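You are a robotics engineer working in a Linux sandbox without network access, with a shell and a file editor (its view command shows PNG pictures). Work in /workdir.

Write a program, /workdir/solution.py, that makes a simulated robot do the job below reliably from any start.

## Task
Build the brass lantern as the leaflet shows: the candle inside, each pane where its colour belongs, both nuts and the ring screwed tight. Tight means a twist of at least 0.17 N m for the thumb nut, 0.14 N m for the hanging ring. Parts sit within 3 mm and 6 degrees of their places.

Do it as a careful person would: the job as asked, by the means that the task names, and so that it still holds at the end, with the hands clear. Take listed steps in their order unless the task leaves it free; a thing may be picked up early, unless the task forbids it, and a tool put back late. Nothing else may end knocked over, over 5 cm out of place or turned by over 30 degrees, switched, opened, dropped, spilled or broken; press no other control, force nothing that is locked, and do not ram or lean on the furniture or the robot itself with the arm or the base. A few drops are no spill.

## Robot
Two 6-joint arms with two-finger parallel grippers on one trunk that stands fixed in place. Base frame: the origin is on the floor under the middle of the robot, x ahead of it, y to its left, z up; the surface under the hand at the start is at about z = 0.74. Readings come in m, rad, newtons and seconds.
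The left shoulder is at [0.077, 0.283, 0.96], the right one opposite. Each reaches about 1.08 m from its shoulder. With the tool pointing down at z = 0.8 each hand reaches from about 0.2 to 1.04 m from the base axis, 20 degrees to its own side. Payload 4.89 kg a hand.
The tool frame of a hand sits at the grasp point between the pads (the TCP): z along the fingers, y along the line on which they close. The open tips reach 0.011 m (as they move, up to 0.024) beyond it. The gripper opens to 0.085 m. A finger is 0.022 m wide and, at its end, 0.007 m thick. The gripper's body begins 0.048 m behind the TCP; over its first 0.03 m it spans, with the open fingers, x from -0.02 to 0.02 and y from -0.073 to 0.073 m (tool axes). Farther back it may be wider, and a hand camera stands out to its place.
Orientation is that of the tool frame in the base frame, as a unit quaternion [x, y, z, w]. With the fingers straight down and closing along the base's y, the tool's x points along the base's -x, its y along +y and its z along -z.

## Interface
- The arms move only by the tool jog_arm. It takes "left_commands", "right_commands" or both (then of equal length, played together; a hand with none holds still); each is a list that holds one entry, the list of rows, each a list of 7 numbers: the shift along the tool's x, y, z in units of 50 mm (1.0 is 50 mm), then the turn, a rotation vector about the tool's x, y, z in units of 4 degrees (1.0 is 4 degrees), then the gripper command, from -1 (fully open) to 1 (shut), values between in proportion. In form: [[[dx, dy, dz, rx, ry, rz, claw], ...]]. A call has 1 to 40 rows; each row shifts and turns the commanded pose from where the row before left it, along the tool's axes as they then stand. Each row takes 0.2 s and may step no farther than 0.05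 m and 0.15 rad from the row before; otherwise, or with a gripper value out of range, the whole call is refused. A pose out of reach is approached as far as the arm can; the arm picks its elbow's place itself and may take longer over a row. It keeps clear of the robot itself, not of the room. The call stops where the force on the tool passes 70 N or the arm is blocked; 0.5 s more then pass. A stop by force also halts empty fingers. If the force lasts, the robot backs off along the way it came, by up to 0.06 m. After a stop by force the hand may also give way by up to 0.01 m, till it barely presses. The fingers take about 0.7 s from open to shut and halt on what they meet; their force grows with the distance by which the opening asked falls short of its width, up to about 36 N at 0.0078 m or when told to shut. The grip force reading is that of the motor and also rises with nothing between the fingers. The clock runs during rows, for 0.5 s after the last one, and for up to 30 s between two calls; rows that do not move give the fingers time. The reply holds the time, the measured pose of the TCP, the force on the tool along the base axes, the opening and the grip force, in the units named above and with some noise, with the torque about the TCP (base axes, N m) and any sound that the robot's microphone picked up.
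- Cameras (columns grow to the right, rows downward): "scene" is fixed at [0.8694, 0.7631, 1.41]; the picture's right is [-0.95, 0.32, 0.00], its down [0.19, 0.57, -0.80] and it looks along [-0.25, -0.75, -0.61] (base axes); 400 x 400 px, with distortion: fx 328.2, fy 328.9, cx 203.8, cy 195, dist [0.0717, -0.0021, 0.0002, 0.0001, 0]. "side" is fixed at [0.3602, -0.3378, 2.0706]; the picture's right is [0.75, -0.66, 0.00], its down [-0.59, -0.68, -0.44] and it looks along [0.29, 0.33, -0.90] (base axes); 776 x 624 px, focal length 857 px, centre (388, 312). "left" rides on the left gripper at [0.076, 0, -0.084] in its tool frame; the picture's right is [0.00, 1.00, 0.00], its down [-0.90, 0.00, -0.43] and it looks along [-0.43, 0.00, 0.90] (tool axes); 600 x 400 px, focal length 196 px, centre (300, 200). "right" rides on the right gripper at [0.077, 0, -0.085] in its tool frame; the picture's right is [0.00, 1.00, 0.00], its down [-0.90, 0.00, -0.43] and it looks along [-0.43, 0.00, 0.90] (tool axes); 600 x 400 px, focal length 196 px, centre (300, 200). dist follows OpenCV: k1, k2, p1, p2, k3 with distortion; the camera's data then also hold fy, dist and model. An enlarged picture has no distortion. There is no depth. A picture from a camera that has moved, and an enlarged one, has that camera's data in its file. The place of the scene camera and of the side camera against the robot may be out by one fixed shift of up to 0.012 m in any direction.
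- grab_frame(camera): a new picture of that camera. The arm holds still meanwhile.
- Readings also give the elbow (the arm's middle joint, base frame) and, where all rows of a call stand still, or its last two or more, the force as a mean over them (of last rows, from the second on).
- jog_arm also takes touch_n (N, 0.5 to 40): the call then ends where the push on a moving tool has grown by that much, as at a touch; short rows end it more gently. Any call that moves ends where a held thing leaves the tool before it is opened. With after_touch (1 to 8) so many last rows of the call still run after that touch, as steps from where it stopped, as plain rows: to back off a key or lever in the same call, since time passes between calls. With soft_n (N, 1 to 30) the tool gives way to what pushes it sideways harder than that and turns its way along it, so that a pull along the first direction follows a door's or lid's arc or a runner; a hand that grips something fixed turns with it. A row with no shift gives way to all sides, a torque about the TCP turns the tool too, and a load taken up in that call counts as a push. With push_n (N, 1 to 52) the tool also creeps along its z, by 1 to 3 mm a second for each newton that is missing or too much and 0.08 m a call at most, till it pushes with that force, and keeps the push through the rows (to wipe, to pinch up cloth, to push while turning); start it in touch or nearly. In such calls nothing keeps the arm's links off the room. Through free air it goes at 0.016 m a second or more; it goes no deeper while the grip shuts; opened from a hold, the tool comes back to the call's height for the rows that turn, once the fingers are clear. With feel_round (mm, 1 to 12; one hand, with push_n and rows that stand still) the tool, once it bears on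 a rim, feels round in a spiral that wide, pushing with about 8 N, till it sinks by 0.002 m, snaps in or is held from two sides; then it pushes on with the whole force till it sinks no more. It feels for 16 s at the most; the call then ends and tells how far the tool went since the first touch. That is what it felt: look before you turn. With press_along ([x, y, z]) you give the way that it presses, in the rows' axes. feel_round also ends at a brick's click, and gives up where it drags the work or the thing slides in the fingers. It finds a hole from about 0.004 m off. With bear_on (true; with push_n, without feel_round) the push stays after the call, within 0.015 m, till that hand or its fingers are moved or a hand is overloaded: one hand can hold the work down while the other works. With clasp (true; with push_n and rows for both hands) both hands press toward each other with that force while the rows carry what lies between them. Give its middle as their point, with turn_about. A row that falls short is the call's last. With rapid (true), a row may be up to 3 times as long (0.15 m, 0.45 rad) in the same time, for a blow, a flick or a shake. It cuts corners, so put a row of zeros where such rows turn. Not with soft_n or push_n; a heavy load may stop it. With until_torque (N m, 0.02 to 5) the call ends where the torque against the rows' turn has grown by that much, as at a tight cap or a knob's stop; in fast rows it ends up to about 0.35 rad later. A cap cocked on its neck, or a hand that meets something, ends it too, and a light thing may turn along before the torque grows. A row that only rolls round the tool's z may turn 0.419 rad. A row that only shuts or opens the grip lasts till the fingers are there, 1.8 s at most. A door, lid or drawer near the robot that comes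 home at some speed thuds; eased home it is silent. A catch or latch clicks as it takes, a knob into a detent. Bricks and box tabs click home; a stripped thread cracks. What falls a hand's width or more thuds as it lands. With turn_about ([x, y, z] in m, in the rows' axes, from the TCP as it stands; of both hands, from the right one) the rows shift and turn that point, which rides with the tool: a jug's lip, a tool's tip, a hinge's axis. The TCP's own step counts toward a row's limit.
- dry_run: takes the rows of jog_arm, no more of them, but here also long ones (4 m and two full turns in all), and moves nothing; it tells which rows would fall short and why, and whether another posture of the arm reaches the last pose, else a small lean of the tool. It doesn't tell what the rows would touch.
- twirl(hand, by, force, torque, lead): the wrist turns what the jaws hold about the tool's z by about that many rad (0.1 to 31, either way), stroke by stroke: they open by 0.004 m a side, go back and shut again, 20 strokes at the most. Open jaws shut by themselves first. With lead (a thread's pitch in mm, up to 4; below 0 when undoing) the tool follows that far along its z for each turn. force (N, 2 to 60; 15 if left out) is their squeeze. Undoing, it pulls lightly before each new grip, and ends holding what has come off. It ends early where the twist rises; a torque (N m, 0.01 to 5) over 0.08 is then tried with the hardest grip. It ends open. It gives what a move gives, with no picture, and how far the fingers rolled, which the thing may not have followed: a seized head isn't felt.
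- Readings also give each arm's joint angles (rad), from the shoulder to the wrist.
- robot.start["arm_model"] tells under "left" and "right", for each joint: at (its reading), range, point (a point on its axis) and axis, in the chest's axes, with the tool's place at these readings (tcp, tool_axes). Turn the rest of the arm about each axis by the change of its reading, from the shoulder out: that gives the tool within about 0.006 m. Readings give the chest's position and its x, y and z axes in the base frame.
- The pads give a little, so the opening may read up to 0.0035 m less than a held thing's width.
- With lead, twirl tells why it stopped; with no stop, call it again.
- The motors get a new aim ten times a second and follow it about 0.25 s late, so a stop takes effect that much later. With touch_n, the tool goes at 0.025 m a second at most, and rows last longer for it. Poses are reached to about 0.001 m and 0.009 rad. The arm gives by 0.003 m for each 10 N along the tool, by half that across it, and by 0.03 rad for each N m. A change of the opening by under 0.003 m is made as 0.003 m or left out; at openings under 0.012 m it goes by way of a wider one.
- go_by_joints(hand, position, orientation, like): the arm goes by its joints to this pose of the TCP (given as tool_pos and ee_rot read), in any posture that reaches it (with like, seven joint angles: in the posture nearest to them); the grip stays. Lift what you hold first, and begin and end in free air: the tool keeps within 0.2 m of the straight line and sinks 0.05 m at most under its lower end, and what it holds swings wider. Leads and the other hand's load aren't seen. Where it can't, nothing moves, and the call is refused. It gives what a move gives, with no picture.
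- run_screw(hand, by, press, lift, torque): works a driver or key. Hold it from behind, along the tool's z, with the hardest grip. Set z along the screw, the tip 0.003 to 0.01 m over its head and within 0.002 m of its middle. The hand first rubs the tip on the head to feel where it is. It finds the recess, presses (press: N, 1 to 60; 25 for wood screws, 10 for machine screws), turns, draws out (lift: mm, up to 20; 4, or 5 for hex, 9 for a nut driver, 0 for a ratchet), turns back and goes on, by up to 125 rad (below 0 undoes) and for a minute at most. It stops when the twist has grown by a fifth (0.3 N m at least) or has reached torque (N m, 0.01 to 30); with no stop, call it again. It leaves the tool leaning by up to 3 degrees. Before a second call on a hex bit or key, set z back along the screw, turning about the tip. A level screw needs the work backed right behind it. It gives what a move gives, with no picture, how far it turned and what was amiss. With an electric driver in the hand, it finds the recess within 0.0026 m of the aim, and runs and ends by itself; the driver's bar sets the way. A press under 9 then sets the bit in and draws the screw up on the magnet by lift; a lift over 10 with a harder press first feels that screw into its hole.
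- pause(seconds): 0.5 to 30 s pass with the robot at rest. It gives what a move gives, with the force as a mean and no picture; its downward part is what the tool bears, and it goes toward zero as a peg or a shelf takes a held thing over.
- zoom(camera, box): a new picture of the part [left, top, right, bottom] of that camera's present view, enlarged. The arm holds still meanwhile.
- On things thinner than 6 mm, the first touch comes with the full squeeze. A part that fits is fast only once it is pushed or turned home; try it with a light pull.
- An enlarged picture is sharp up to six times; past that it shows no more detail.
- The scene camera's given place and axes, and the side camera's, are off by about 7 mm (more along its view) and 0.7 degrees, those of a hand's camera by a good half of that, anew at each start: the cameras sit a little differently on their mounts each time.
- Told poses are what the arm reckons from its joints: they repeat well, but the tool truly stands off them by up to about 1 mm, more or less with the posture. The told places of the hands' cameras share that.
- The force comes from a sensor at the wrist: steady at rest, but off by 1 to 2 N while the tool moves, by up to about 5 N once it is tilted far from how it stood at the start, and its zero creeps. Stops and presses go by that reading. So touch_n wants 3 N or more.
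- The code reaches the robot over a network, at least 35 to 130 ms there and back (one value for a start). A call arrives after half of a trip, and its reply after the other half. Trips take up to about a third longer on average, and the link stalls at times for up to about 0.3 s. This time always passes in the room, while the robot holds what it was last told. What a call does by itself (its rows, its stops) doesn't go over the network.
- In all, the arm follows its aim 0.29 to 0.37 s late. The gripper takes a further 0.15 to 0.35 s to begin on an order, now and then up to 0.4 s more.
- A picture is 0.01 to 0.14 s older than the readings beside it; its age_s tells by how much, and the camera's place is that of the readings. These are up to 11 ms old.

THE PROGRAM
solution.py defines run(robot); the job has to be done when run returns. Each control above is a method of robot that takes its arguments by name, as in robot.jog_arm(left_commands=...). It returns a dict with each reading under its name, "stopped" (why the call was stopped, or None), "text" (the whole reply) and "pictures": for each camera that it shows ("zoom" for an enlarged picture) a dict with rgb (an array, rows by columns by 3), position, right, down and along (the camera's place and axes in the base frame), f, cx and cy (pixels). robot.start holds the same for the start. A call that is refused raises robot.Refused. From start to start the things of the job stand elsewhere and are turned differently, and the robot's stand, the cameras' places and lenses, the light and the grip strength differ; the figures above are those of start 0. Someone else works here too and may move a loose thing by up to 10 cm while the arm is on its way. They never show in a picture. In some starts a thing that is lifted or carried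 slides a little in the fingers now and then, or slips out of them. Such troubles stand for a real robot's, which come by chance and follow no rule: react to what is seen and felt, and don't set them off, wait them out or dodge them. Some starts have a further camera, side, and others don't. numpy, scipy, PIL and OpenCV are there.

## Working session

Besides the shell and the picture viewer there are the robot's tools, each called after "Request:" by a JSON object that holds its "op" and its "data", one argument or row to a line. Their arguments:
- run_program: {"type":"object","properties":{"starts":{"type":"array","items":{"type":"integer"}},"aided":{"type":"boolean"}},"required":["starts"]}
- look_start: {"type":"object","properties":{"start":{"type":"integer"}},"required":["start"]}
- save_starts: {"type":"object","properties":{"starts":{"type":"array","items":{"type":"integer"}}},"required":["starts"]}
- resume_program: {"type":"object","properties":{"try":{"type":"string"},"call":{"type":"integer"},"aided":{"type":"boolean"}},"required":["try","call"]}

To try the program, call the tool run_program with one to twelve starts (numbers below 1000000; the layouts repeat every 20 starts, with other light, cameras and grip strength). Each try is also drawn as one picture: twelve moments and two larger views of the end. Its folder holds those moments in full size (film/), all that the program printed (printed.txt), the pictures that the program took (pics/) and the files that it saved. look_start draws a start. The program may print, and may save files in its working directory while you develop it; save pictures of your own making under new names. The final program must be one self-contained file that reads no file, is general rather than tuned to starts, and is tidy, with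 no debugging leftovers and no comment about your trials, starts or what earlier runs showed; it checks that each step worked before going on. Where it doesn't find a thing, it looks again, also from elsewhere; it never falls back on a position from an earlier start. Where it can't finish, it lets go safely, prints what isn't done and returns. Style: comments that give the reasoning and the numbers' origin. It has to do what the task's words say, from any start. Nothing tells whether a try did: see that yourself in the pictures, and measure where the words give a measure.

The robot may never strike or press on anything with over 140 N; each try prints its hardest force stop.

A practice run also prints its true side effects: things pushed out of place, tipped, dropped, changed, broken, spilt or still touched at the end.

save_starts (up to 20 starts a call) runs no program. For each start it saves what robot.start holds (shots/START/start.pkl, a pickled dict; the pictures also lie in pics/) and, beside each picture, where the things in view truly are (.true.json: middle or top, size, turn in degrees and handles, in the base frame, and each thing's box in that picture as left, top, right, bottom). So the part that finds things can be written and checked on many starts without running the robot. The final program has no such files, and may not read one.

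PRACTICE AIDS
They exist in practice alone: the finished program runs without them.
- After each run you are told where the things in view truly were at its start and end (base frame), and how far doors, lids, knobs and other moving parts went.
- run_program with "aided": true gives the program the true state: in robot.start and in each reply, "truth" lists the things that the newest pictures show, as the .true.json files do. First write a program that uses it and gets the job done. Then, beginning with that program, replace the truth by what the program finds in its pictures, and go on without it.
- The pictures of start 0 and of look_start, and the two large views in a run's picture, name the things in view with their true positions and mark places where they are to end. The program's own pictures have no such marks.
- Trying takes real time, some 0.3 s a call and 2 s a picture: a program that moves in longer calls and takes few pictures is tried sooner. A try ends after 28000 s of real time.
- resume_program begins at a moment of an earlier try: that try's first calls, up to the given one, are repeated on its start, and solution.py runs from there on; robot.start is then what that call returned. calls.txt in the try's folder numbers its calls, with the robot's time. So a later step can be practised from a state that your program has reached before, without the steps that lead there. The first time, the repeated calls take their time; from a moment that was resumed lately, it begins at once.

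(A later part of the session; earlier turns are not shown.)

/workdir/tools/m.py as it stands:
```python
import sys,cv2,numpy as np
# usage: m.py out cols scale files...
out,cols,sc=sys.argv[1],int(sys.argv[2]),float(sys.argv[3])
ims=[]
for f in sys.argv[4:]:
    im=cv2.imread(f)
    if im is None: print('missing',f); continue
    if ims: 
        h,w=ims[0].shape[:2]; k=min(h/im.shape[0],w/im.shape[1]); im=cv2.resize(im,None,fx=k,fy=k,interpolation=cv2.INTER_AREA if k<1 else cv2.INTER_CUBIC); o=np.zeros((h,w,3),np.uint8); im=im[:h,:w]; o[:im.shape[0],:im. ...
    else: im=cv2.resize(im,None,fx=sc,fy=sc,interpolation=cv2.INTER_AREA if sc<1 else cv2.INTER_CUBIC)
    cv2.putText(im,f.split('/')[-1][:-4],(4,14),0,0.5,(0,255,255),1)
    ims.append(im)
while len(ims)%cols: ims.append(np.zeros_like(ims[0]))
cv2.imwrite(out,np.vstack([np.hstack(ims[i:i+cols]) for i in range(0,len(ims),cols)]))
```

```bash
cd /workdir; for s in 38 26; do echo == $s; cut -c1-170 runs/012_start$s/log.txt | grep -A22 "torque grew" | cut -c1-130; grep -v "^    \[\|^SPOT\|^PANE\|^FOUND" runs/012_start$s/log.txt | cut -c1-150; done; echo == 32; grep -v "^SPOT\|^PANE\|^FOUND" runs/012_start32/log.txt | cut -c1-220 | tail -45
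```

```text
== 38
CALIBRATED right 0.20962899572137067 [ 0.42  0.67 -2.15] [ 0.   -0.14 -0.08]
CALIBRATED left 0.321454801595088 [ 4.4  -3.35  9.34] [0.15 0.05 0.  ]
PLAN roof 0 1.4 right
LOCATE 009_locate_roof roof q 0.94  moved [ 2.23 -1.32  0.  ] [-0.    0.    0.05]
OWN 010_own_frame frame q 0.91  moved [-0.07  0.93  0.  ] [ 0.  -0.   0.3]
SIDE 011_side_frame frame q 0.81  moved [ 0.43 -0.15 -0.21] [ 0.01 -0.04 -0.05]
HELD 012_held_roof roof q 0.75 [0.83, 0.64] moved [ 0.3   0.13 -0.01] [ 0.19 -0.31 -0.04]
MISS [ 0.37 -1.    0.02] [ 0.13 -0.36 -0.33]
OWN 014_own_frame frame q 0.92  moved [ 0.3  -0.08  0.  ] [-0.   -0.    0.19]
SIDE 015_side_frame frame q 0.8  moved [ 0.16 -0.16 -0.25] [ 0.01 -0.04 -0.09]
HELD 016_held_roof roof q 0.8 [0.87, 0.7] moved [-0.09 -0.   -0.15] [-0.05  0.22  0.  ]
MISS [-0.39 -0.24 -0.08] [-0.09  0.26 -0.1 ]
TOUCH 0.1
INSPECTED 018_inspected_roof roof q 0.63  moved [-0.16 -0.17 -0.14] [ 0. -0. -0.]
INSPECT (np.float64(0.6345562956032599), np.float64(-0.0001350320764750279))
PLAN nut 0 2.0 left
LOCATE 019_locate_nut nut q 0.88  moved [-0.02 -1.45  0.  ] [ 0. -0.  0.]
OWN 020_own_frame frame q 0.88  moved [ 0.09 -0.83 -0.  ] [ 0.    0.   -0.38]
SIDE 021_side_frame frame q 0.82  moved [-0.37  1.07  0.4 ] [ 0.   -0.02  0.16]
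HELD 022_held_nut nut q 0.61 [0.7, 0.28] moved [ 0.39  0.04 -1.22] [-0.05  0.36  0.03]
MISS [-0.7   1.22 -0.62] [-0.03  0.34  0.49]
OWN 024_own_frame frame q 0.89  moved [ 0.06  0.01 -0.  ] [ 0.    0.   -0.03]
SIDE 025_side_frame frame q 0.81  moved [-0.38  0.98  0.42] [ 0.   -0.02  0.16]
HELD 026_held_nut nut q 0.59 [0.74, 0.13] moved [ 0.57  0.21 -0.76] [ 0.11  0.27 -0.01]
MISS [ 0.16  0.05 -0.48] [0.1  0.43 0.04]
TOUCH 7.8
PUSHED 4.3
INSPECTED 028_inspected_nut nut q 0.62  moved [-0.06 -0.03  0.55] [-0. -0.  0.]
INSPECT (np.float64(0.6226823172692132), np.float64(0.0005470555390354459))
SCREW nut left 10 0
TOTAL 2.43
TOTAL 4.855
TOTAL 7.282
TOTAL 9.701
TOTAL 12.131
TOTAL 14.551
TOTAL 16.971
TOTAL 19.397
TOTAL 21.817
TOTAL 24.240000000000002
TOTAL 26.664
TOTAL 29.093000000000004
TOTAL 31.521000000000004
TOTAL 33.94500000000001
TOTAL 36.364000000000004
TOTAL 38.790000000000006
INSPECTED 029_inspected_nut nut q 0.8  moved [ 0.01 -0.01 -2.31] [-0.  0.  0.]
FINAL (np.float64(0.7967654858371649), np.float64(-0.0023075262483486236))
PLAN LYING ring 2.0 right
LOCATE 030_locate_ring ring q 0.85  moved [-1.19  0.58  2.08] [ 0.    0.23 -0.06]
IN GIVER 031_ingiver_ring ring q 0.81  moved [-0.07  1.39 -0.8 ] [ 0.36  0.46 -0.26]
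FROM TAKER 032_fromtaker_ring ring q 0.89  moved [-0.17  0.19 -2.06] [-0.06 -0.27 -1.09]
PLAN ring 0 2.4 left
LOCATE 033_locate_ring ring q 0.91  moved [-0.03 -0.85  0.  ] [-0.   -0.   -0.85]
OWN 034_own_frame frame q 0.96  moved [ 4.91  0.83 -0.  ] [ 0.    0.   -3.18]
SIDE 035_side_frame frame q 0.85  moved [-0.74  1.41  0.11] [0.02 0.03 0.02]
HELD 036_held_ring ring q 0.63 [0.79, 0.48] moved [-0.63  0.03 -0.03] [ 0.04  0.32 -0.28]
MISS [4.11 2.95 0.37] [-0.    0.31  2.88]
OWN 038_own_frame frame q 0.97  moved [-0.03  0.21 -0.  ] [ 0.    0.   -0.25]
SIDE 039_side_frame frame q 0.86  moved [-0.51  1.16  0.11] [0.02 0.02 0.05]
HELD 040_held_ring ring q 0.62 [0.71, 0.53] moved [ 0.06 -0.02  0.15] [-0.02  0.22 -0.17]
MISS [0.06 0.24 0.37] [-0.    0.29  0.  ]
TOUCH 3.5
INSPECTED 042_inspected_ring ring q 0.77  moved [ 0.05 -0.01 -0.44] [ 0. -0. -0.]
INSPECT (np.float64(0.771945417921509), np.float64(-0.00044138480202182695))
== 26
CALIBRATED right 0.23940003248995273 [  0.65  -1.12 -10.16] [-0.04 -0.02 -0.01]
CALIBRATED left 0.1904669313857578 [ 0.71 -2.38  3.93] [ 0.33 -0.13 -0.06]
PLAN roof 0 0.0 right
LOCATE 009_locate_roof roof q 0.97  moved [-0.03 -0.05 -0.  ] [ 0.   -0.   -0.06]
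OWN 010_own_frame frame q 0.84  moved [ 0.3  -0.71  0.  ] [ 0.   -0.    0.17]
SIDE 011_side_frame frame q 0.89  moved [-0.12  0.36 -0.16] [-0.  0.  0.]
HELD 012_held_roof roof q 0.85 [0.9, 0.74] moved [ 0.11 -0.45 -0.23] [-0.26 -0.23  0.06]
MISS [-0.46 -0.09 -0.83] [-0.23 -0.23 -0.11]
TOUCH 1.1
INSPECTED 014_inspected_roof roof q 0.7  moved [-0.1  -0.04 -0.08] [-0. -0. -0.]
INSPECT (np.float64(0.7012638852257227), np.float64(-7.644150205687872e-05))
PLAN nut 0 0.6 left
LOCATE 015_locate_nut nut q 0.82  moved [ 0.96 -0.55  0.  ] [ 0. -0. -0.]
OWN 016_own_frame frame q 0.96  moved [-0.64  0.92  0.  ] [ 0.   -0.   -0.28]
SIDE 017_side_frame frame q 0.85  moved [ 1.11 -1.11  0.34] [ 0.   -0.07  0.07]
HELD 018_held_nut nut q 0.63 [0.63, 0.51] moved [-0.27 -0.11  0.47] [-0.03 -0.26  0.  ]
MISS [-1.01  0.46  0.26] [-0.06 -0.21  0.3 ]
OWN 020_own_frame frame q 0.95  moved [0.09 0.08 0.  ] [ 0. -0.  0.]
SIDE 021_side_frame frame q 0.85  moved [ 0.99 -1.1   0.43] [ 0.   -0.07  0.05]
HELD 022_held_nut nut q 0.61 [0.57, 0.51] moved [-0.11 -0.05  0.19] [-0.01  0.1   0.01]
MISS [-0.09  0.    0.21] [-0.06  0.02 -0.07]
TOUCH 6.0
INSPECTED 024_inspected_nut nut q 0.57  moved [-0.04 -0.03 -0.41] [0. 0. 0.]
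INSPECT (np.float64(0.5712552623445204), np.float64(-0.0004123806915756756))
SCREW nut left 21 0
TOTAL 5.2379999999999995
TOTAL 10.474
TOTAL 15.71
TOTAL 20.952
TOTAL 26.193
TOTAL 31.438000000000002
TOTAL 36.676
TOTAL 37.859
INSPECTED 025_inspected_nut nut q 0.84  moved [-0.01  0.01  0.16] [ 0. -0.  0.]
FINAL (np.float64(0.8381515264140034), np.float64(0.00015674490623462933))
PLAN LYING ring 2.3 right
LOCATE 026_locate_ring ring q 0.82  moved [-0.39 -0.53 -1.89] [-0.    5.12 -1.43]
IN GIVER 027_ingiver_ring ring q 0.81  moved [0.24 0.7  0.4 ] [ 0.5  -0.25  0.27]
FROM TAKER 028_fromtaker_ring ring q 0.88  moved [-0.09  0.47 -0.92] [-0.3   0.32  0.17]
PLAN ring 0 2.5 right
LOCATE 029_locate_ring ring q 0.91  moved [-3.47 -1.32 -0.  ] [-0.    0.    0.89]
OWN 030_own_frame frame q 0.94  moved [ 0.57 -0.91 -0.  ] [ 0.   -0.   -0.03]
SIDE 031_side_frame frame q 0.86  moved [-0.3   0.44 -0.1 ] [-0.   -0.02 -0.03]
HELD 032_held_ring ring q 0.69 [0.71, 0.68] moved [1.01 0.08 0.9 ] [ 0.01 -0.15  0.11]
MISS [1.94 0.93 0.66] [ 0.04 -0.11  0.05]
OWN 034_own_frame frame q 0.92  moved [ 0.14  0.06 -0.  ] [ 0.   -0.    0.03]
SIDE 035_side_frame frame q 0.88  moved [-0.35  0.33 -0.04] [-0.01 -0.02 -0.04]
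HELD 036_held_ring ring q 0.65 [0.63, 0.67] moved [ 0.14 -0.03  0.2 ] [-0.02 -0.34  0.07]
MISS [0.32 0.47 0.02] [ 0.   -0.37  0.01]
TOUCH 4.6
INSPECTED 038_inspected_ring ring q 0.68  moved [ 0.02 -0.   -0.72] [-0.  0.  0.]
INSPECT (np.float64(0.6824336950882592), np.float64(-0.0007216347713034921))
== 32
    [56] jog_arm r 12 {'touch_n': 5} t=117.5 p=[693.4  47.  969.4] F=[ 0.3 -0.4 -1.5] T=[0.08 0.08 0.  ] w=23.7 q7=0.428 STOP stopped in row 5 (right hand): the force on the tool changed by as much as was asked; the comm
TOUCH 14.1
    [57] jog_arm r 10 {'touch_n': 10} t=119.0 p=[693.4  47.  969.3] F=[ 0.5  0.1 -1.6] T=[-0.01  0.06  0.  ] w=23.7 q7=0.428 STOP stopped in row 5 (right hand): the force on the tool changed by as much as was asked; the 
PUSHED 14.0
    [58] jog_arm r 3  t=120.3 p=[693.3  47.1 973.9] F=[-0.3  0.1 -2. ] T=[ 0.   -0.05 -0.01] w=23.7 q7=0.428
OWN 022_own_frame frame q 0.65  moved [-0.14 -0.25  0.  ] [ 0.   -0.   -0.04]
SIDE 023_side_frame frame q 0.9  moved [-0.81  3.73 -0.43] [0.03 0.02 0.05]
HELD 024_held_roof roof q 0.8 [0.91, 0.6] moved [-0.02  0.49 -0.06] [ 0.55  0.01 -0.11]
MISS [ 0.02  0.29 -0.08] [ 0.45  0.01 -0.06]
    [61] jog_arm r 1  t=122.9 p=[693.4  47.2 973.2] F=[ 0.1 -0.4 -2.6] T=[ 0.08  0.01 -0.01] w=23.7 q7=0.429
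    [62] jog_arm r 12 {'touch_n': 5} t=124.5 p=[693.4  47.1 969.5] F=[ 0.1  0.  -1.4] T=[0.02 0.02 0.  ] w=23.7 q7=0.429 STOP stopped in row 5 (right hand): the force on the tool changed by as much as was asked; the comm
TOUCH 14.1
    [63] jog_arm r 10 {'touch_n': 10} t=126.1 p=[693.7  47.1 969.4] F=[ 0.2 -0.2 -1.3] T=[0.1  0.02 0.01] w=23.7 q7=0.429 STOP stopped in row 5 (right hand): the force on the tool changed by as much as was asked; the com
PUSHED 14.0
    [64] jog_arm r 3  t=127.4 p=[692.6  47.4 973.9] F=[ 0.5 -0.2 -2. ] T=[0.05 0.05 0.  ] w=23.7 q7=0.429
OWN 026_own_frame frame q 0.4  moved [ 0.42 -0.63 -0.  ] [-0.   -0.   -0.64]
SIDE 027_side_frame frame q 0.91  moved [-1.33  4.34 -0.48] [0.02 0.01 0.28]
HELD 028_held_roof roof q 0.76 [0.91, 0.49] moved [ 0.02  0.79 -0.03] [ 0.7  -0.02  0.02]
MISS [-0.44  1.25 -0.27] [0.69 0.13 0.6 ]
    [67] jog_arm r 4  t=131.0 p=[693.9  47.4 974.6] F=[ 0.2 -0.1 -1.4] T=[0.04 0.03 0.  ] w=23.7 q7=0.438
OWN 030_own_frame frame q 0.43  moved [0.01 0.   0.  ] [-0.    0.    0.08]
SIDE 031_side_frame frame q 0.91  moved [-1.31  4.31 -0.46] [0.02 0.01 0.27]
HELD 032_held_roof roof q 0.73 [0.87, 0.48] moved [-0.    0.05  0.08] [0.09 0.03 0.06]
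MISS [-0.03  0.23  0.28] [ 0.12 -0.07  0.04]
    [70] jog_arm r 1  t=134.2 p=[693.7  47.5 973.4] F=[-0.2  0.5 -1.1] T=[-0.04 -0.01 -0.01] w=23.7 q7=0.438
    [71] jog_arm r 12 {'touch_n': 5} t=135.9 p=[693.7  47.3 969.5] F=[ 0.  -0.5 -2.1] T=[0.08 0.   0.01] w=23.7 q7=0.438 STOP stopped in row 6 (right hand): the force on the tool changed by as much as was asked; the comm
TOUCH 14.2
    [72] jog_arm r 10 {'touch_n': 10} t=137.4 p=[693.9  47.2 969.4] F=[-0.3 -0.5 -1.7] T=[ 0.09 -0.03  0.01] w=23.7 q7=0.438 STOP stopped in row 5 (right hand): the force on the tool changed by as much as was asked; the 
PUSHED 14.1
    [73] jog_arm r 3  t=138.8 p=[694.   47.4 973.7] F=[ 0.5  0.  -2.1] T=[0.   0.06 0.  ] w=23.7 q7=0.438
TROUBLE the roof does not go in
    [74] jog_arm l 3  t=140.1 p=[ 596.7  198.2 1121.4] F=[ 0.8 -1.2 -0.8] T=[-0.04  0.    0.01] w=85.1 q7=-1.044
    [75] jog_arm r 9  t=142.6 p=[ 693.5   47.8 1059.8] F=[-0.2 -0.5 -2.6] T=[ 0.08 -0.05 -0.02] w=23.7 q7=0.438
    [76] jog_arm l 15  t=146.3 p=[ 449.4  520.8 1059.4] F=[-0.4 -0.2  0. ] T=[ 0.01 -0.07  0.01] w=85.1 q7=-0.592
    [77] jog_arm r 15  t=150.0 p=[ 449.  -519.3 1059.3] F=[-0.3 -0.1 -2.4] T=[ 0.01 -0.04 -0.01] w=23.7 q7=-0.59
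TROUBLE there is no room to set the roof down
    [78] jog_arm l 3  t=151.5 p=[ 449.4  520.9 1059.5] F=[-0.2 -0.3  0.1] T=[ 0.03 -0.03  0.  ] w=85.1 q7=-0.592
    [79] jog_arm r 3  t=152.8 p=[ 448.9 -518.9 1059.7] F=[ 0.  -0.1 -2.2] T=[0.03 0.01 0.  ] w=23.7 q7=-0.59
TROUBLE there is no room to set the roof down
    [80] jog_arm l 3  t=154.3 p=[ 449.4  520.9 1059.5] F=[-0.2 -0.1 -0.1] T=[-0.01 -0.03  0.  ] w=85.1 q7=-0.592
    [81] jog_arm r 3  t=155.6 p=[ 448.9 -518.9 1059.7] F=[-0.3  0.  -2.4] T=[ 0.01 -0.03 -0.01] w=23.7 q7=-0.59
TROUBLE there is no room to set the roof down
    [82] jog_arm l 3  t=157.1 p=[ 449.4  520.9 1059.5] F=[-0.1  0.  -0.2] T=[-0.01 -0.02  0.  ] w=85.1 q7=-0.592
    [83] jog_arm r 3  t=158.4 p=[ 448.9 -518.9 1059.7] F=[-0.2  0.1 -2.2] T=[-0.01 -0.03  0.  ] w=23.7 q7=-0.59
TROUBLE there is no room to set the roof down
```

```bash
cd /workdir; grep -v "^    \[\|^SPOT\|^PANE\|^FOUND" runs/012_start32/log.txt | cut -c1-150 | head -24; python3 tools/m.py v/a.png 2 0.9 runs/012_start32/010_own*.jpg runs/012_start32/011_side*.jpg runs/012_start32/022_own*.jpg runs/012_start32/024_held*.jpg; for s in 38 26; do echo == $s; grep -B3 -A16 "TOTAL 3[78]" runs/012_start$s/log.txt | cut -c1-150; done
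```

```text
CALIBRATED right 0.2385954052884475 [-3.96  1.39  3.87] [-0.13  0.53  0.27]
CALIBRATED left 0.3688951338970635 [ 4.56  0.83 -4.36] [ 0.1  -0.23 -0.11]
PLAN roof 0 0.5 right
LOCATE 009_locate_roof roof q 0.96  moved [ 0.21 -0.64 -0.  ] [ 0.    0.   -0.09]
OWN 010_own_frame frame q 0.64  moved [-1.21 -1.88  0.  ] [-0.   -0.   -0.08]
SIDE 011_side_frame frame q 0.92  moved [ 0.6   2.45 -0.68] [0.03 0.01 0.03]
HELD 012_held_roof roof q 0.79 [0.89, 0.6] moved [0.31 0.05 0.31] [ 0.05 -0.18 -0.48]
MISS [1.63 1.79 0.66] [-0.03 -0.2  -0.47]
OWN 014_own_frame frame q 0.81  moved [ 1.66 -0.83  0.  ] [ 0. -0.  0.]
SIDE 015_side_frame frame q 0.92  moved [-0.76  3.29 -0.36] [0.03 0.02 0.03]
HELD 016_held_roof roof q 0.79 [0.91, 0.59] moved [ 0.02 -0.05 -0.  ] [-0.1  -0.02  0.09]
MISS [-1.63  0.81  0.09] [-0.14 -0.13  0.06]
OWN 018_own_frame frame q 0.74  moved [ 0.08 -0.09 -0.  ] [-0.   -0.    0.04]
SIDE 019_side_frame frame q 0.89  moved [-0.92  3.51 -0.35] [0.03 0.02 0.03]
HELD 020_held_roof roof q 0.81 [0.91, 0.62] moved [-0.01  0.    0.  ] [-0.03 -0.    0.01]
MISS [-0.11  0.49 -0.08] [ 0.16  0.02 -0.  ]
TOUCH 14.1
PUSHED 14.0
OWN 022_own_frame frame q 0.65  moved [-0.14 -0.25  0.  ] [ 0.   -0.   -0.04]
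SIDE 023_side_frame frame q 0.9  moved [-0.81  3.73 -0.43] [0.03 0.02 0.05]
HELD 024_held_roof roof q 0.8 [0.91, 0.6] moved [-0.02  0.49 -0.06] [ 0.55  0.01 -0.11]
MISS [ 0.02  0.29 -0.08] [ 0.45  0.01 -0.06]
TOUCH 14.1
PUSHED 14.0
== 38
    [158] jog_arm l 1  t=340.8 p=[881.3  37.6 923.6] F=[-1.7  3.3  2.1] T=[-0.02  0.22  0.01] w=24.8 q7=1.052
    [159] jog_arm l 1  t=341.8 p=[881.3  37.6 923.6] F=[-0.6  3.2  0.5] T=[-0.05  0.18  0.  ] w=24.8 q7=1.052
    [160] jog_arm l 9 {'until_torque': 0.1} t=344.8 p=[882.1  38.9 923.1] F=[-2.2 -2.7  2. ] T=[0.11 0.12 0.05] w=24.8 q7=-1.374
TOTAL 38.790000000000006
    [161] jog_arm l 1  t=346.1 p=[883.4  39.7 922.6] F=[ 1.   0.  -0.2] T=[-0.02  0.17 -0.01] w=36.7 q7=-1.368
    [162] jog_arm l 11  t=349.1 p=[882.4  36.2 923.8] F=[ 0.6  0.1 -0.4] T=[-0.02  0.08  0.01] w=36.7 q7=1.052
    [163] jog_arm l 4  t=350.6 p=[882.3  36.4 923.9] F=[ 1.5  0.  -0.3] T=[0.01 0.22 0.03] w=36.7 q7=1.016
    [164] jog_arm l 4  t=352.2 p=[882.4  36.4 923.9] F=[ 1.5 -0.1  0.5] T=[-0.01  0.23  0.02] w=36.7 q7=0.972
    [165] jog_arm l 4  t=353.7 p=[882.1  36.5 923.6] F=[0.6 0.5 0.2] T=[-0.09  0.1   0.  ] w=36.7 q7=0.937
    [166] jog_arm l 4  t=355.3 p=[882.1  36.6 923.6] F=[1.1 1.  0.5] T=[-0.16  0.17  0.  ] w=36.7 q7=0.897
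    [167] jog_arm l 4  t=356.8 p=[882.3  36.6 923.7] F=[ 1.  -0.2  0.7] T=[0.   0.16 0.01] w=36.7 q7=0.855
    [168] jog_arm l 4  t=358.4 p=[882.3  36.6 923.6] F=[ 1.6 -0.2  1.1] T=[0.   0.24 0.01] w=36.7 q7=0.819
    [169] jog_arm l 4  t=359.9 p=[882.2  36.6 923.4] F=[1.7 0.2 0.1] T=[-0.03  0.26  0.03] w=36.7 q7=0.775
    [170] jog_arm l 4  t=361.4 p=[882.2  36.3 923.6] F=[ 0.7  0.7 -0.2] T=[-0.12  0.1   0.01] w=36.7 q7=0.738
    [171] jog_arm l 4  t=363.0 p=[882.2  36.3 923.4] F=[0.9 0.6 0.7] T=[-0.09  0.13  0.  ] w=36.7 q7=0.696
    [172] jog_arm l 4  t=364.6 p=[882.3  36.4 923.5] F=[1.2 0.5 1.1] T=[-0.09  0.18  0.  ] w=36.7 q7=0.656
    [173] jog_arm l 4  t=366.2 p=[882.4  36.6 923.5] F=[ 1.1  0.1 -0.1] T=[-0.02  0.16  0.02] w=36.7 q7=0.616
    [174] jog_arm l 4  t=367.7 p=[882.4  36.6 923.6] F=[1.1 0.5 0.5] T=[-0.09  0.17  0.01] w=36.7 q7=0.574
    [175] jog_arm l 4  t=369.2 p=[882.1  36.5 923.5] F=[ 1.   0.4 -0.1] T=[-0.06  0.14  0.  ] w=36.7 q7=0.534
    [176] jog_arm l 4  t=370.8 p=[882.1  36.4 923.8] F=[1.4 0.6 0. ] T=[-0.1   0.21  0.01] w=36.7 q7=0.496
== 26
    [114] jog_arm l 1  t=270.6 p=[629.8  70.6 918.1] F=[ 0.3 -0.3  0.9] T=[ 0.14 -0.07  0.03] w=24.8 q7=2.597
    [115] jog_arm l 1  t=271.4 p=[629.8  70.6 918.1] F=[-0.2 -0.1  1.1] T=[ 0.17 -0.09  0.03] w=24.8 q7=2.597
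    [116] jog_arm l 20 {'until_torque': 0.1} t=273.2 p=[628.7  70.5 917.9] F=[-0.2 -0.1  1. ] T=[ 0.01  0.05 -0.07] w=24.8 q7=1.414 STOP stopped in ro
TOTAL 37.859
    [117] jog_arm l 4  t=274.7 p=[628.7  70.5 917.9] F=[0. 0. 0.] T=[0.02 0.04 0.09] w=24.8 q7=1.407
    [118] jog_arm l 4  t=276.2 p=[628.7  70.5 917.9] F=[0.5 0.2 0.2] T=[0.02 0.07 0.12] w=24.8 q7=1.37
    [119] jog_arm l 4  t=277.7 p=[628.7  70.5 917.9] F=[-0.2 -0.5  0.6] T=[0.11 0.01 0.12] w=24.8 q7=1.328
    [120] jog_arm l 4  t=279.2 p=[628.6  70.6 917.9] F=[ 0.  -0.3  0.2] T=[ 0.1  -0.04  0.15] w=24.8 q7=1.288
    [121] jog_arm l 4  t=280.7 p=[628.6  70.6 917.9] F=[-0.2  0.3  0.4] T=[ 0.01 -0.04  0.2 ] w=24.8 q7=1.248
    [122] jog_arm l 4  t=282.1 p=[628.6  70.6 917.9] F=[-0.4 -0.6  0.4] T=[ 0.11 -0.07  0.2 ] w=24.8 q7=1.208
    [123] jog_arm l 4  t=283.6 p=[628.6  70.7 917.9] F=[-0.2 -0.3  0.1] T=[ 0.02 -0.09  0.22] w=24.8 q7=1.173
    [124] jog_arm l 4  t=285.1 p=[628.6  70.7 917.9] F=[ 0.  -0.1  0.3] T=[ 0.02 -0.09  0.24] w=24.8 q7=1.134
    [125] jog_arm l 4  t=286.6 p=[628.6  70.8 917.8] F=[-0.8 -0.3  1.6] T=[0.05 0.02 0.25] w=24.8 q7=1.091
    [126] jog_arm l 4  t=288.1 p=[628.6  70.8 917.8] F=[ 0.7 -0.4  0.5] T=[0.24 0.12 0.23] w=24.8 q7=1.054
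    [127] jog_arm l 4  t=289.6 p=[628.7  70.8 917.8] F=[0.  0.2 1.1] T=[0.06 0.08 0.35] w=24.8 q7=1.014
    [128] jog_arm l 4  t=291.1 p=[628.7  70.9 917.8] F=[-0.6  0.   1. ] T=[0.07 0.   0.31] w=24.8 q7=0.977
    [129] jog_arm l 4  t=292.6 p=[628.7  70.9 917.8] F=[ 0.1 -0.1  0.4] T=[0.1  0.04 0.35] w=24.8 q7=0.934
    [130] jog_arm l 4  t=294.1 p=[628.8  71.  917.8] F=[ 0.9 -0.6  0.5] T=[0.14 0.07 0.41] w=24.8 q7=0.897
    [131] jog_arm l 1  t=295.4 p=[628.8  71.  917.8] F=[-0.1 -0.5  0.8] T=[ 0.09 -0.02  0.03] w=36.4 q7=0.888
    [132] jog_arm l 7  t=297.4 p=[ 628.4   70.1 1059.7] F=[-0.5 -0.3  0.5] T=[ 0.06 -0.08  0.01] w=36.4 q7=0.89
```

View /workdir/v/a.png

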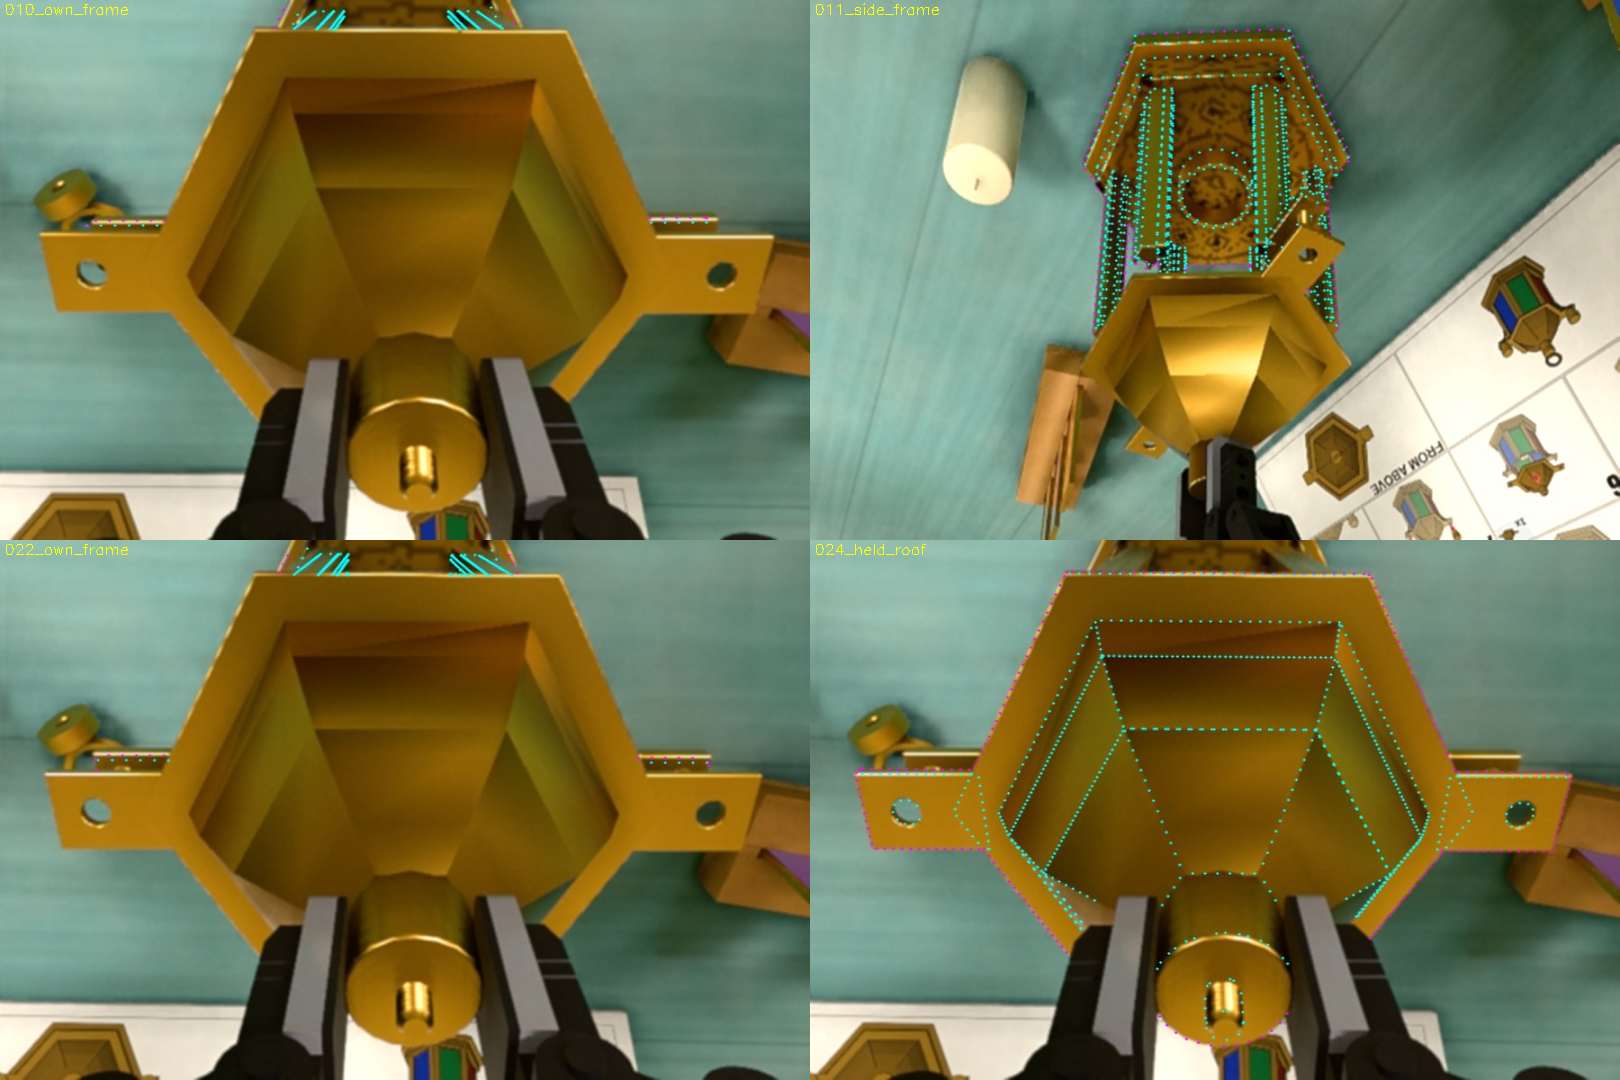

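```bash
cd /workdir; ls; ls src tools; wc -l src/*; cat tools/build.sh; cat src/a_geom.py src/b_parts.py
```

```text
__pycache__
old
pics
runs
shots
solution.py
src
start0
tools
v
src:
a_geom.py
b_parts.py
c_vision.py
d_hand.py
e_survey.py
f_plan.py
g_job.py
y_exp.py
z_dev.py

tools:
ba.py
build.sh
lib.py
m.py
mont.py
rect.py
shapefit.py
shapes_p.py
summ.py
t1.py
t2.py
t3.py
t4.py
t5.py
  174 src/a_geom.py
  168 src/b_parts.py
  187 src/c_vision.py
  220 src/d_hand.py
  185 src/e_survey.py
  159 src/f_plan.py
  357 src/g_job.py
   32 src/y_exp.py
   59 src/z_dev.py
 1541 total
#!/bin/bash
cd /workdir; cat src/[a-h]_*.py src/z_dev.py $1 > solution.py; python3 -m py_compile solution.py && python3 -m pyflakes solution.py 2>/dev/null | head
from functools import cached_property
from itertools import permutations, product

import numpy as np
import cv2
from scipy.optimize import least_squares
from scipy.spatial.transform import Rotation

MM = 0.001
UP = np.array([0.0, 0.0, 1.0])


# ---------------------------------------------------------------- poses (4 x 4 matrices)

def pose(p=(0, 0, 0), rotvec=(0, 0, 0)):
    T = np.eye(4)
    T[:3, :3] = cv2.Rodrigues(np.asarray(rotvec, float))[0]
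    T[:3, 3] = p
    return T


def flat(x, y, z, yaw=0.0):
    """An upright pose."""
    return pose((x, y, z), (0, 0, yaw))


def inv(T):
    out = np.eye(4)
    out[:3, :3] = T[:3, :3].T
    out[:3, 3] = -T[:3, :3].T @ T[:3, 3]
    return out


def apply(T, points):
    return np.asarray(points, float) @ T[:3, :3].T + T[:3, 3]


def shifted(T, by):
    """The pose moved along the base axes."""
    return pose(by) @ T


def rotvec(T):
    return Rotation.from_matrix(T[:3, :3]).as_rotvec()


def yaw_of(T):
    return np.arctan2(T[1, 0], T[0, 0])


def wrap(angle, period=2 * np.pi):
    return (angle + period / 2) % period - period / 2


def norm(v):
    return float(np.linalg.norm(v))


def unit(v):
    return v / np.maximum(np.linalg.norm(v, axis=-1, keepdims=True), 1e-12)


# ---------------------------------------------------------------- shapes

class Solid:
    """A convex body between two outlines of equally many corners (given in mm)."""

    def __init__(self, lower, upper, smooth=False, drawn=True):
        n = len(lower)
        self.corners = np.vstack([lower, upper]).astype(float) * MM
        nxt = np.roll(np.arange(n), -1)
        faces = [[i, j, j + n, i + n] for i, j in enumerate(nxt)]
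        faces += [list(range(n)), list(range(n, 2 * n))]
        middle = self.corners.mean(0)
        normals = []
        for face in faces:
            v = self.corners[face] - self.corners[face].mean(0)
            normal = unit(np.cross(v, np.roll(v, -1, 0)).sum(0))
            normals.append(normal * np.sign(normal @ (self.corners[face[0]] - middle)))
        self.normals = np.array(normals)
        self.offsets = np.array([self.corners[f].mean(0) @ m for f, m in zip(faces, normals)])
        # An edge: its two corners, its two faces, and whether it shows only as an outline.
        self.edges = []
        for i, j in enumerate(nxt if drawn else ()):
            self.edges += [(i, j, i, n, 0), (i + n, j + n, i, n + 1, 0), (j, j + n, i, j, smooth)]

    def crossed(self, eye, rays, reach, shrink):
        """Which of the rays from the eye enter the body before `reach` times their length."""
        along = rays @ self.normals.T
        gap = self.offsets - shrink - self.normals @ eye
        t = gap / np.where(np.abs(along) < 1e-12, 1e-12, along)
        enter = np.where(along < 0, t, 0).max(1)
        leave = np.where(along >= 0, t, reach).min(1)
        return enter < np.minimum(leave, reach)


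def polygon(radius, n, phase=0.0):
    a = phase + np.arange(n) * 2 * np.pi / n
    return radius * np.c_[np.cos(a), np.sin(a)]


def prism(outline, z0, z1, top=None, **kw):
    top = outline if top is None else top
    return Solid(np.c_[outline, np.full(len(outline), z0)], np.c_[top, np.full(len(top), z1)], **kw)


def cylinder(radius, z0, z1, at=(0, 0), n=24, top_radius=None):
    return prism(polygon(radius, n) + at, z0, z1, polygon(top_radius or radius, n) + at, smooth=True)


def rectangle(x0, x1, y0, y1):
    return np.array([[x0, y0], [x1, y0], [x1, y1], [x0, y1]], float)


def turned(outline, degrees):
    c, s = np.cos(np.radians(degrees)), np.sin(np.radians(degrees))
    return np.asarray(outline, float) @ np.array([[c, s], [-s, c]])


class Shape:
    """Solids, and closed lines on their faces (holes, borders) as (corners in mm, face normal)."""

    def __init__(self, solids, lines=()):
        self.solids = solids
        rows = [(*s.corners[a], *s.corners[b], *s.normals[f], *s.normals[g], smooth)
                for s in solids for a, b, f, g, smooth in s.edges]
        for corners, normal in lines:
            c = np.asarray(corners, float) * MM
            rows += [(*a, *b, *normal, *normal, 0) for a, b in zip(c, np.roll(c, -1, 0))]
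        rows = np.array(rows, float).reshape(-1, 13)
        self.start, self.end, self.face_a, self.face_b = np.split(rows[:, :12], 4, axis=1)
        self.smooth = rows[:, 12] > 0
        self.corners = np.vstack([s.corners for s in solids])
        self.middle = (self.corners.min(0) + self.corners.max(0)) / 2
        self.radius = np.linalg.norm(self.corners - self.middle, axis=1).max()

    def crossed(self, eye, points, reach=1.0, shrink=0.15 * MM):
        rays = points - eye
        out = np.linalg.norm(np.cross(unit(rays), self.middle - eye), axis=1) < self.radius
        if out.any():
            out[out] = np.any([s.crossed(eye, rays[out], reach, shrink) for s in self.solids], axis=0)
        return out

    def distance(self, points):
        """How far outside each point lies: exact before a face, too little beyond an edge."""
        return np.min([(points @ s.normals.T - s.offsets).max(-1) for s in self.solids], axis=0)

    @cached_property
    def wire(self):
        """Points some 3 mm apart on all edges."""
        points = np.vstack([np.linspace(a, b, int(norm(b - a) / 0.003) + 2) for a, b in zip(self.start, self.end)])
        return points[np.unique(np.rint(points / 0.003), axis=0, return_index=True)[1]]

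    def samples(self, eye, spacing):
        """Points on the edges seen from the eye: edge number, share of its length, and whether
        the background lies beside the point."""
        to_eye = eye - self.start
        front_a = (self.face_a * to_eye).sum(1) > 0
        front_b = (self.face_b * to_eye).sum(1) > 0
        outline = front_a != front_b
        length = np.linalg.norm(self.end - self.start, axis=1) * (outline | (front_a & ~self.smooth))
        marks = np.arange(spacing / 2, length.sum(), spacing)
        ends = np.cumsum(length)
        edge = np.searchsorted(ends, marks)
        share = 1 - (ends[edge] - marks) / length[edge]
        seen = ~self.crossed(eye, self.point(edge, share))
        edge, share = edge[seen], share[seen]
        points = self.point(edge, share)
        outward = unit(np.cross((self.end - self.start)[edge], points - eye))
        outward *= np.where((outward * (self.face_a + self.face_b)[edge]).sum(1) < 0, -1, 1)[:, None]
        return edge, share, outline[edge] & ~self.crossed(eye, points + 0.6 * MM * outward, 10.0, 0.0)

    def point(self, edge, share):
        return self.start[edge] + share[:, None] * (self.end - self.start)[edge]


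# ---------------------------------------------------------------- the parts
# Sizes in mm, measured in enlarged pictures. Each origin is the middle of the underside.

TABLE = 0.74
DECK = 24 * MM          # the frame's floor, on which the panes and the candle stand
EAVES = 134 * MM        # the top of the posts and brackets, on which the roof lies
STUD_OUT = 80 * MM      # the two studs stand this far out on the frame's x axis
SLOT_OUT = 50.25 * MM   # the middle of the grooves, from the frame's axis
RACK_FLOOR = 8 * MM
ROOF_KNOB = 74 * MM     # the top of the roof's knob, on which the ring ends
EAR = 3.2 * MM          # thickness of the roof's ears, on which the nuts end
HOOP_MIDDLE = 29.15 * MM


def hexagon(apothem):
    return polygon(apothem / np.cos(np.pi / 6), 6)


def circle(radius, z, at=(0, 0), n=16):
    return np.c_[polygon(radius, n) + at, np.full(n, z)]


def frame_shape():
    solids = [prism(hexagon(67.4), 0, 8), prism(hexagon(60.4), 8, 24), cylinder(21, 24, 36)]
    # A post is a core with two lips on either side; the groove between them is 5.3 wide.
    half = turned([[54.8, -24.6], [45.7, -24.6]], 30)
    core = np.vstack([hexagon(54.8)[0], half, (half * [1, -1])[::-1]])
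    lips = [turned(rectangle(a, a + 1.9, -24.6, -20.6), 30) for a in (45.7, 52.9)]
    for k in range(0, 360, 60):
        solids += [prism(turned(o, k), 24, 133.6) for o in [core] + lips + [o * [1, -1] for o in lips]]
    for k in (0, 180):
        at = turned([80, 0], k)
        solids += [prism(turned(rectangle(61.5, 88, -6.9, 6.9), k), 130, 134),
                   cylinder(3, 134, 147.2, at, 12), cylinder(3, 147.2, 148, at, 12, 2.2)]
    return Shape(solids, [(circle(19, 36, n=24), UP)])


def roof_solids(z):
    """The roof, with its underside at this height."""
    solids = [prism(hexagon(58.8), z, z + 3.2), cylinder(12, z + 53.4, z + 74), cylinder(3, z + 74, z + 82, n=12)]
    solids += [prism(turned(rectangle(60, 91, -10.7, 10.7), k), z, z + 3.2) for k in (0, 180)]
    dome = [(56.2, z + 3.2), (50.2, z + 16.7), (38.1, z + 34.5), (14, z + 55.4)]
    return solids + [prism(polygon(r0, 6), z0, z1, polygon(r1, 6)) for (r0, z0), (r1, z1) in zip(dome, dome[1:])]


def ring_shape():
    """A round boss under a twelve-sided hoop that stands in the xz plane."""
    tube = polygon(3.05, 6)

    def section(k):
        out, a = 15.1 + tube[:, 0], k * np.pi / 6
        return np.c_[out * np.cos(a), tube[:, 1], HOOP_MIDDLE / MM + out * np.sin(a)]

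    return Shape([cylinder(13, 0, 9.3)] + [Solid(section(k), section(k + 1)) for k in range(12)],
                 [(circle(3.5, 0), -UP)])


def pane_shape():
    glass = rectangle(-20.5, 20.5, 3.5, 104.5)
    return Shape([prism(rectangle(-24, 24, -2, 2), 0, 108)],
                 [(np.c_[glass[:, 0], np.full(4, 2 * s), glass[:, 1]], (0, s, 0)) for s in (1, -1)])


FRAME = frame_shape()
ROOF = Shape(roof_solids(0), [(circle(3.6, 3.2, (x, 0)), UP) for x in (80, -80)])
ROOFED_FRAME = Shape(FRAME.solids + roof_solids(EAVES / MM))
RING = ring_shape()
PANE = pane_shape()
CANDLE = Shape([cylinder(17, 0, 69.6, n=32)])
NUT = Shape([cylinder(9, 0, 14.3), cylinder(12.3, 14.3, 26.5),
             prism(polygon(12.1, 10), 26.5, 30, polygon(5, 10), drawn=False)])
RACK = Shape([prism(rectangle(-110, 110, -30, 30), 0, 26)])


def lying(middle, height, tilt=90):
    """A part on its side, its x axis level, with this point of its z axis (mm) at this height."""
    return pose((0, 0, height * MM), (np.radians(tilt), 0, 0)) @ pose((0, 0, -middle * MM))


class Kind:
    """A sort of thing. All lengths are given in mm.
    period:    it looks the same after a turn of so many degrees (15 stands for round)
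    rests:     the ways it can rest on the table, each with two heights at which its outline is telling
    grip:      upright: its width between the fingers, and the height to which the tips go down
    side_grip: lying: its width, where along it the pads go, and the tips' height for a second hand
    entry:     how high over its place it first meets the groove, cup or stud
    thread:    how high it stands on its stud before it is screwed down
    tight:     the twist that the task asks for (N m)"""

    def __init__(self, name, shape, period, rests, grip=(), side_grip=(), entry=0, thread=0, tight=0):
        self.name, self.shape, self.rests, self.tight = name, shape, rests, tight
        self.period, self.round = np.radians(period), period == 15
        self.grip, self.side_grip = np.array(grip) * MM, np.array(side_grip) * MM
        self.entry, self.thread = entry * MM, thread * MM
        self.turns = [flat(0, 0, 0, a) for a in np.radians(np.arange(0, 360, period))]


UPRIGHT = np.eye(4)
frame = Kind("frame", FRAME, 180, [(UPRIGHT, (12, 132))])
roofed_frame = Kind("frame", ROOFED_FRAME, 180, [(UPRIGHT, (12, 136))])
rack = Kind("rack", RACK, 180, [(UPRIGHT, (8, 20))])
roof = Kind("roof", ROOF, 180, [(UPRIGHT, (2, 30))], (24, 58), entry=14)
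candle = Kind("candle", CANDLE, 15, [(UPRIGHT, (12, 58)), (lying(35, 17), (12, 22))], (34, 50), (34, 20, 50), entry=12)
pane = Kind("pane", PANE, 180, [(lying(54, 2), (1, 3))], (4, 84), (48, 35, 84), entry=109.6)
nut = Kind("nut", NUT, 15, [(UPRIGHT, (12, 20)), (lying(15, 12), (8, 16))], (24, 12), (18, 2, 16),
           entry=10.8, thread=5.5, tight=0.17)
# The ring lies on the rim of its boss and the far side of its hoop.
ring = Kind("ring", RING, 180, [(UPRIGHT, (5, 30)), (lying(24, 8, 105.6), (7, 12))], (5.3, 13), (26, 2, 24),
            entry=8, thread=4, tight=0.14)


class Thing:
    def __init__(self, kind, T, colour=None):
        self.kind, self.pose, self.colour = kind, T, colour

    def __str__(self):
        return f"{self.colour} {self.kind.name}" if self.colour else self.kind.name

    @property
    def middle(self):
        return apply(self.pose, self.kind.shape.middle)

    @property
    def corners(self):
        return apply(self.pose, self.kind.shape.corners)

    @property
    def upright(self):
        return self.pose[2, 2] > 0.9

    @property
    def width(self):
        """Between the fingers that take it as it rests."""
        return (self.kind.grip if self.upright else self.kind.side_grip)[0]


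def outlines(things):
    """The things in the form in which the picture routines take what may hide an edge."""
    return [(t.kind.shape, t.pose) for t in things]


# ---------------------------------------------------------------- the gripper, in the tool frame

def fingertip(width):
    """How far the tips stand beyond the TCP: they swing on links of 57 mm."""
    swing = np.arcsin(np.clip((width / MM / 2 - 5.5) / 57.15, -1, 1))
    return (24 - 57.15 * (1 - np.cos(swing))) * MM


def gripper_shape(width, margin=0.0):
    """Fingers, links and body at this opening, each grown by the margin (mm)."""
    half, tip, m = width / MM / 2, fingertip(width) / MM, margin
    solids = [cylinder(38 + m, -240, -48 + m, n=12),
              prism(rectangle(-60 - m, -30, -25, 25), -130, -70 + m)]
    for side in ([1, 1], [1, -1]):
        def slab(x, y0, y1):
            return rectangle(-x - m, x + m, y0 - m, y1 + m) * side
        knuckle = slab(14, half + 1, half + 32)
        solids += [prism(slab(11, half, half + 13), tip - 37.5, tip + m, slab(11, half, half + 7.5)),
                   prism(knuckle, tip - 52, tip - 36 + m, slab(14, half + 1, half + 16)),
                   prism(slab(14, 20, 60 + 0.3 * half), -78, tip - 52, knuckle),
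                   prism(slab(20, 6, 20), -78, tip - 37 + m, slab(20, half + 1, half + 14))]
    return Shape(solids)


CAMERA_BOX = [prism(rectangle(62, 103, -16, 16), -116, -73), prism(rectangle(30, 62, -8, 8), -125, -95)]
```

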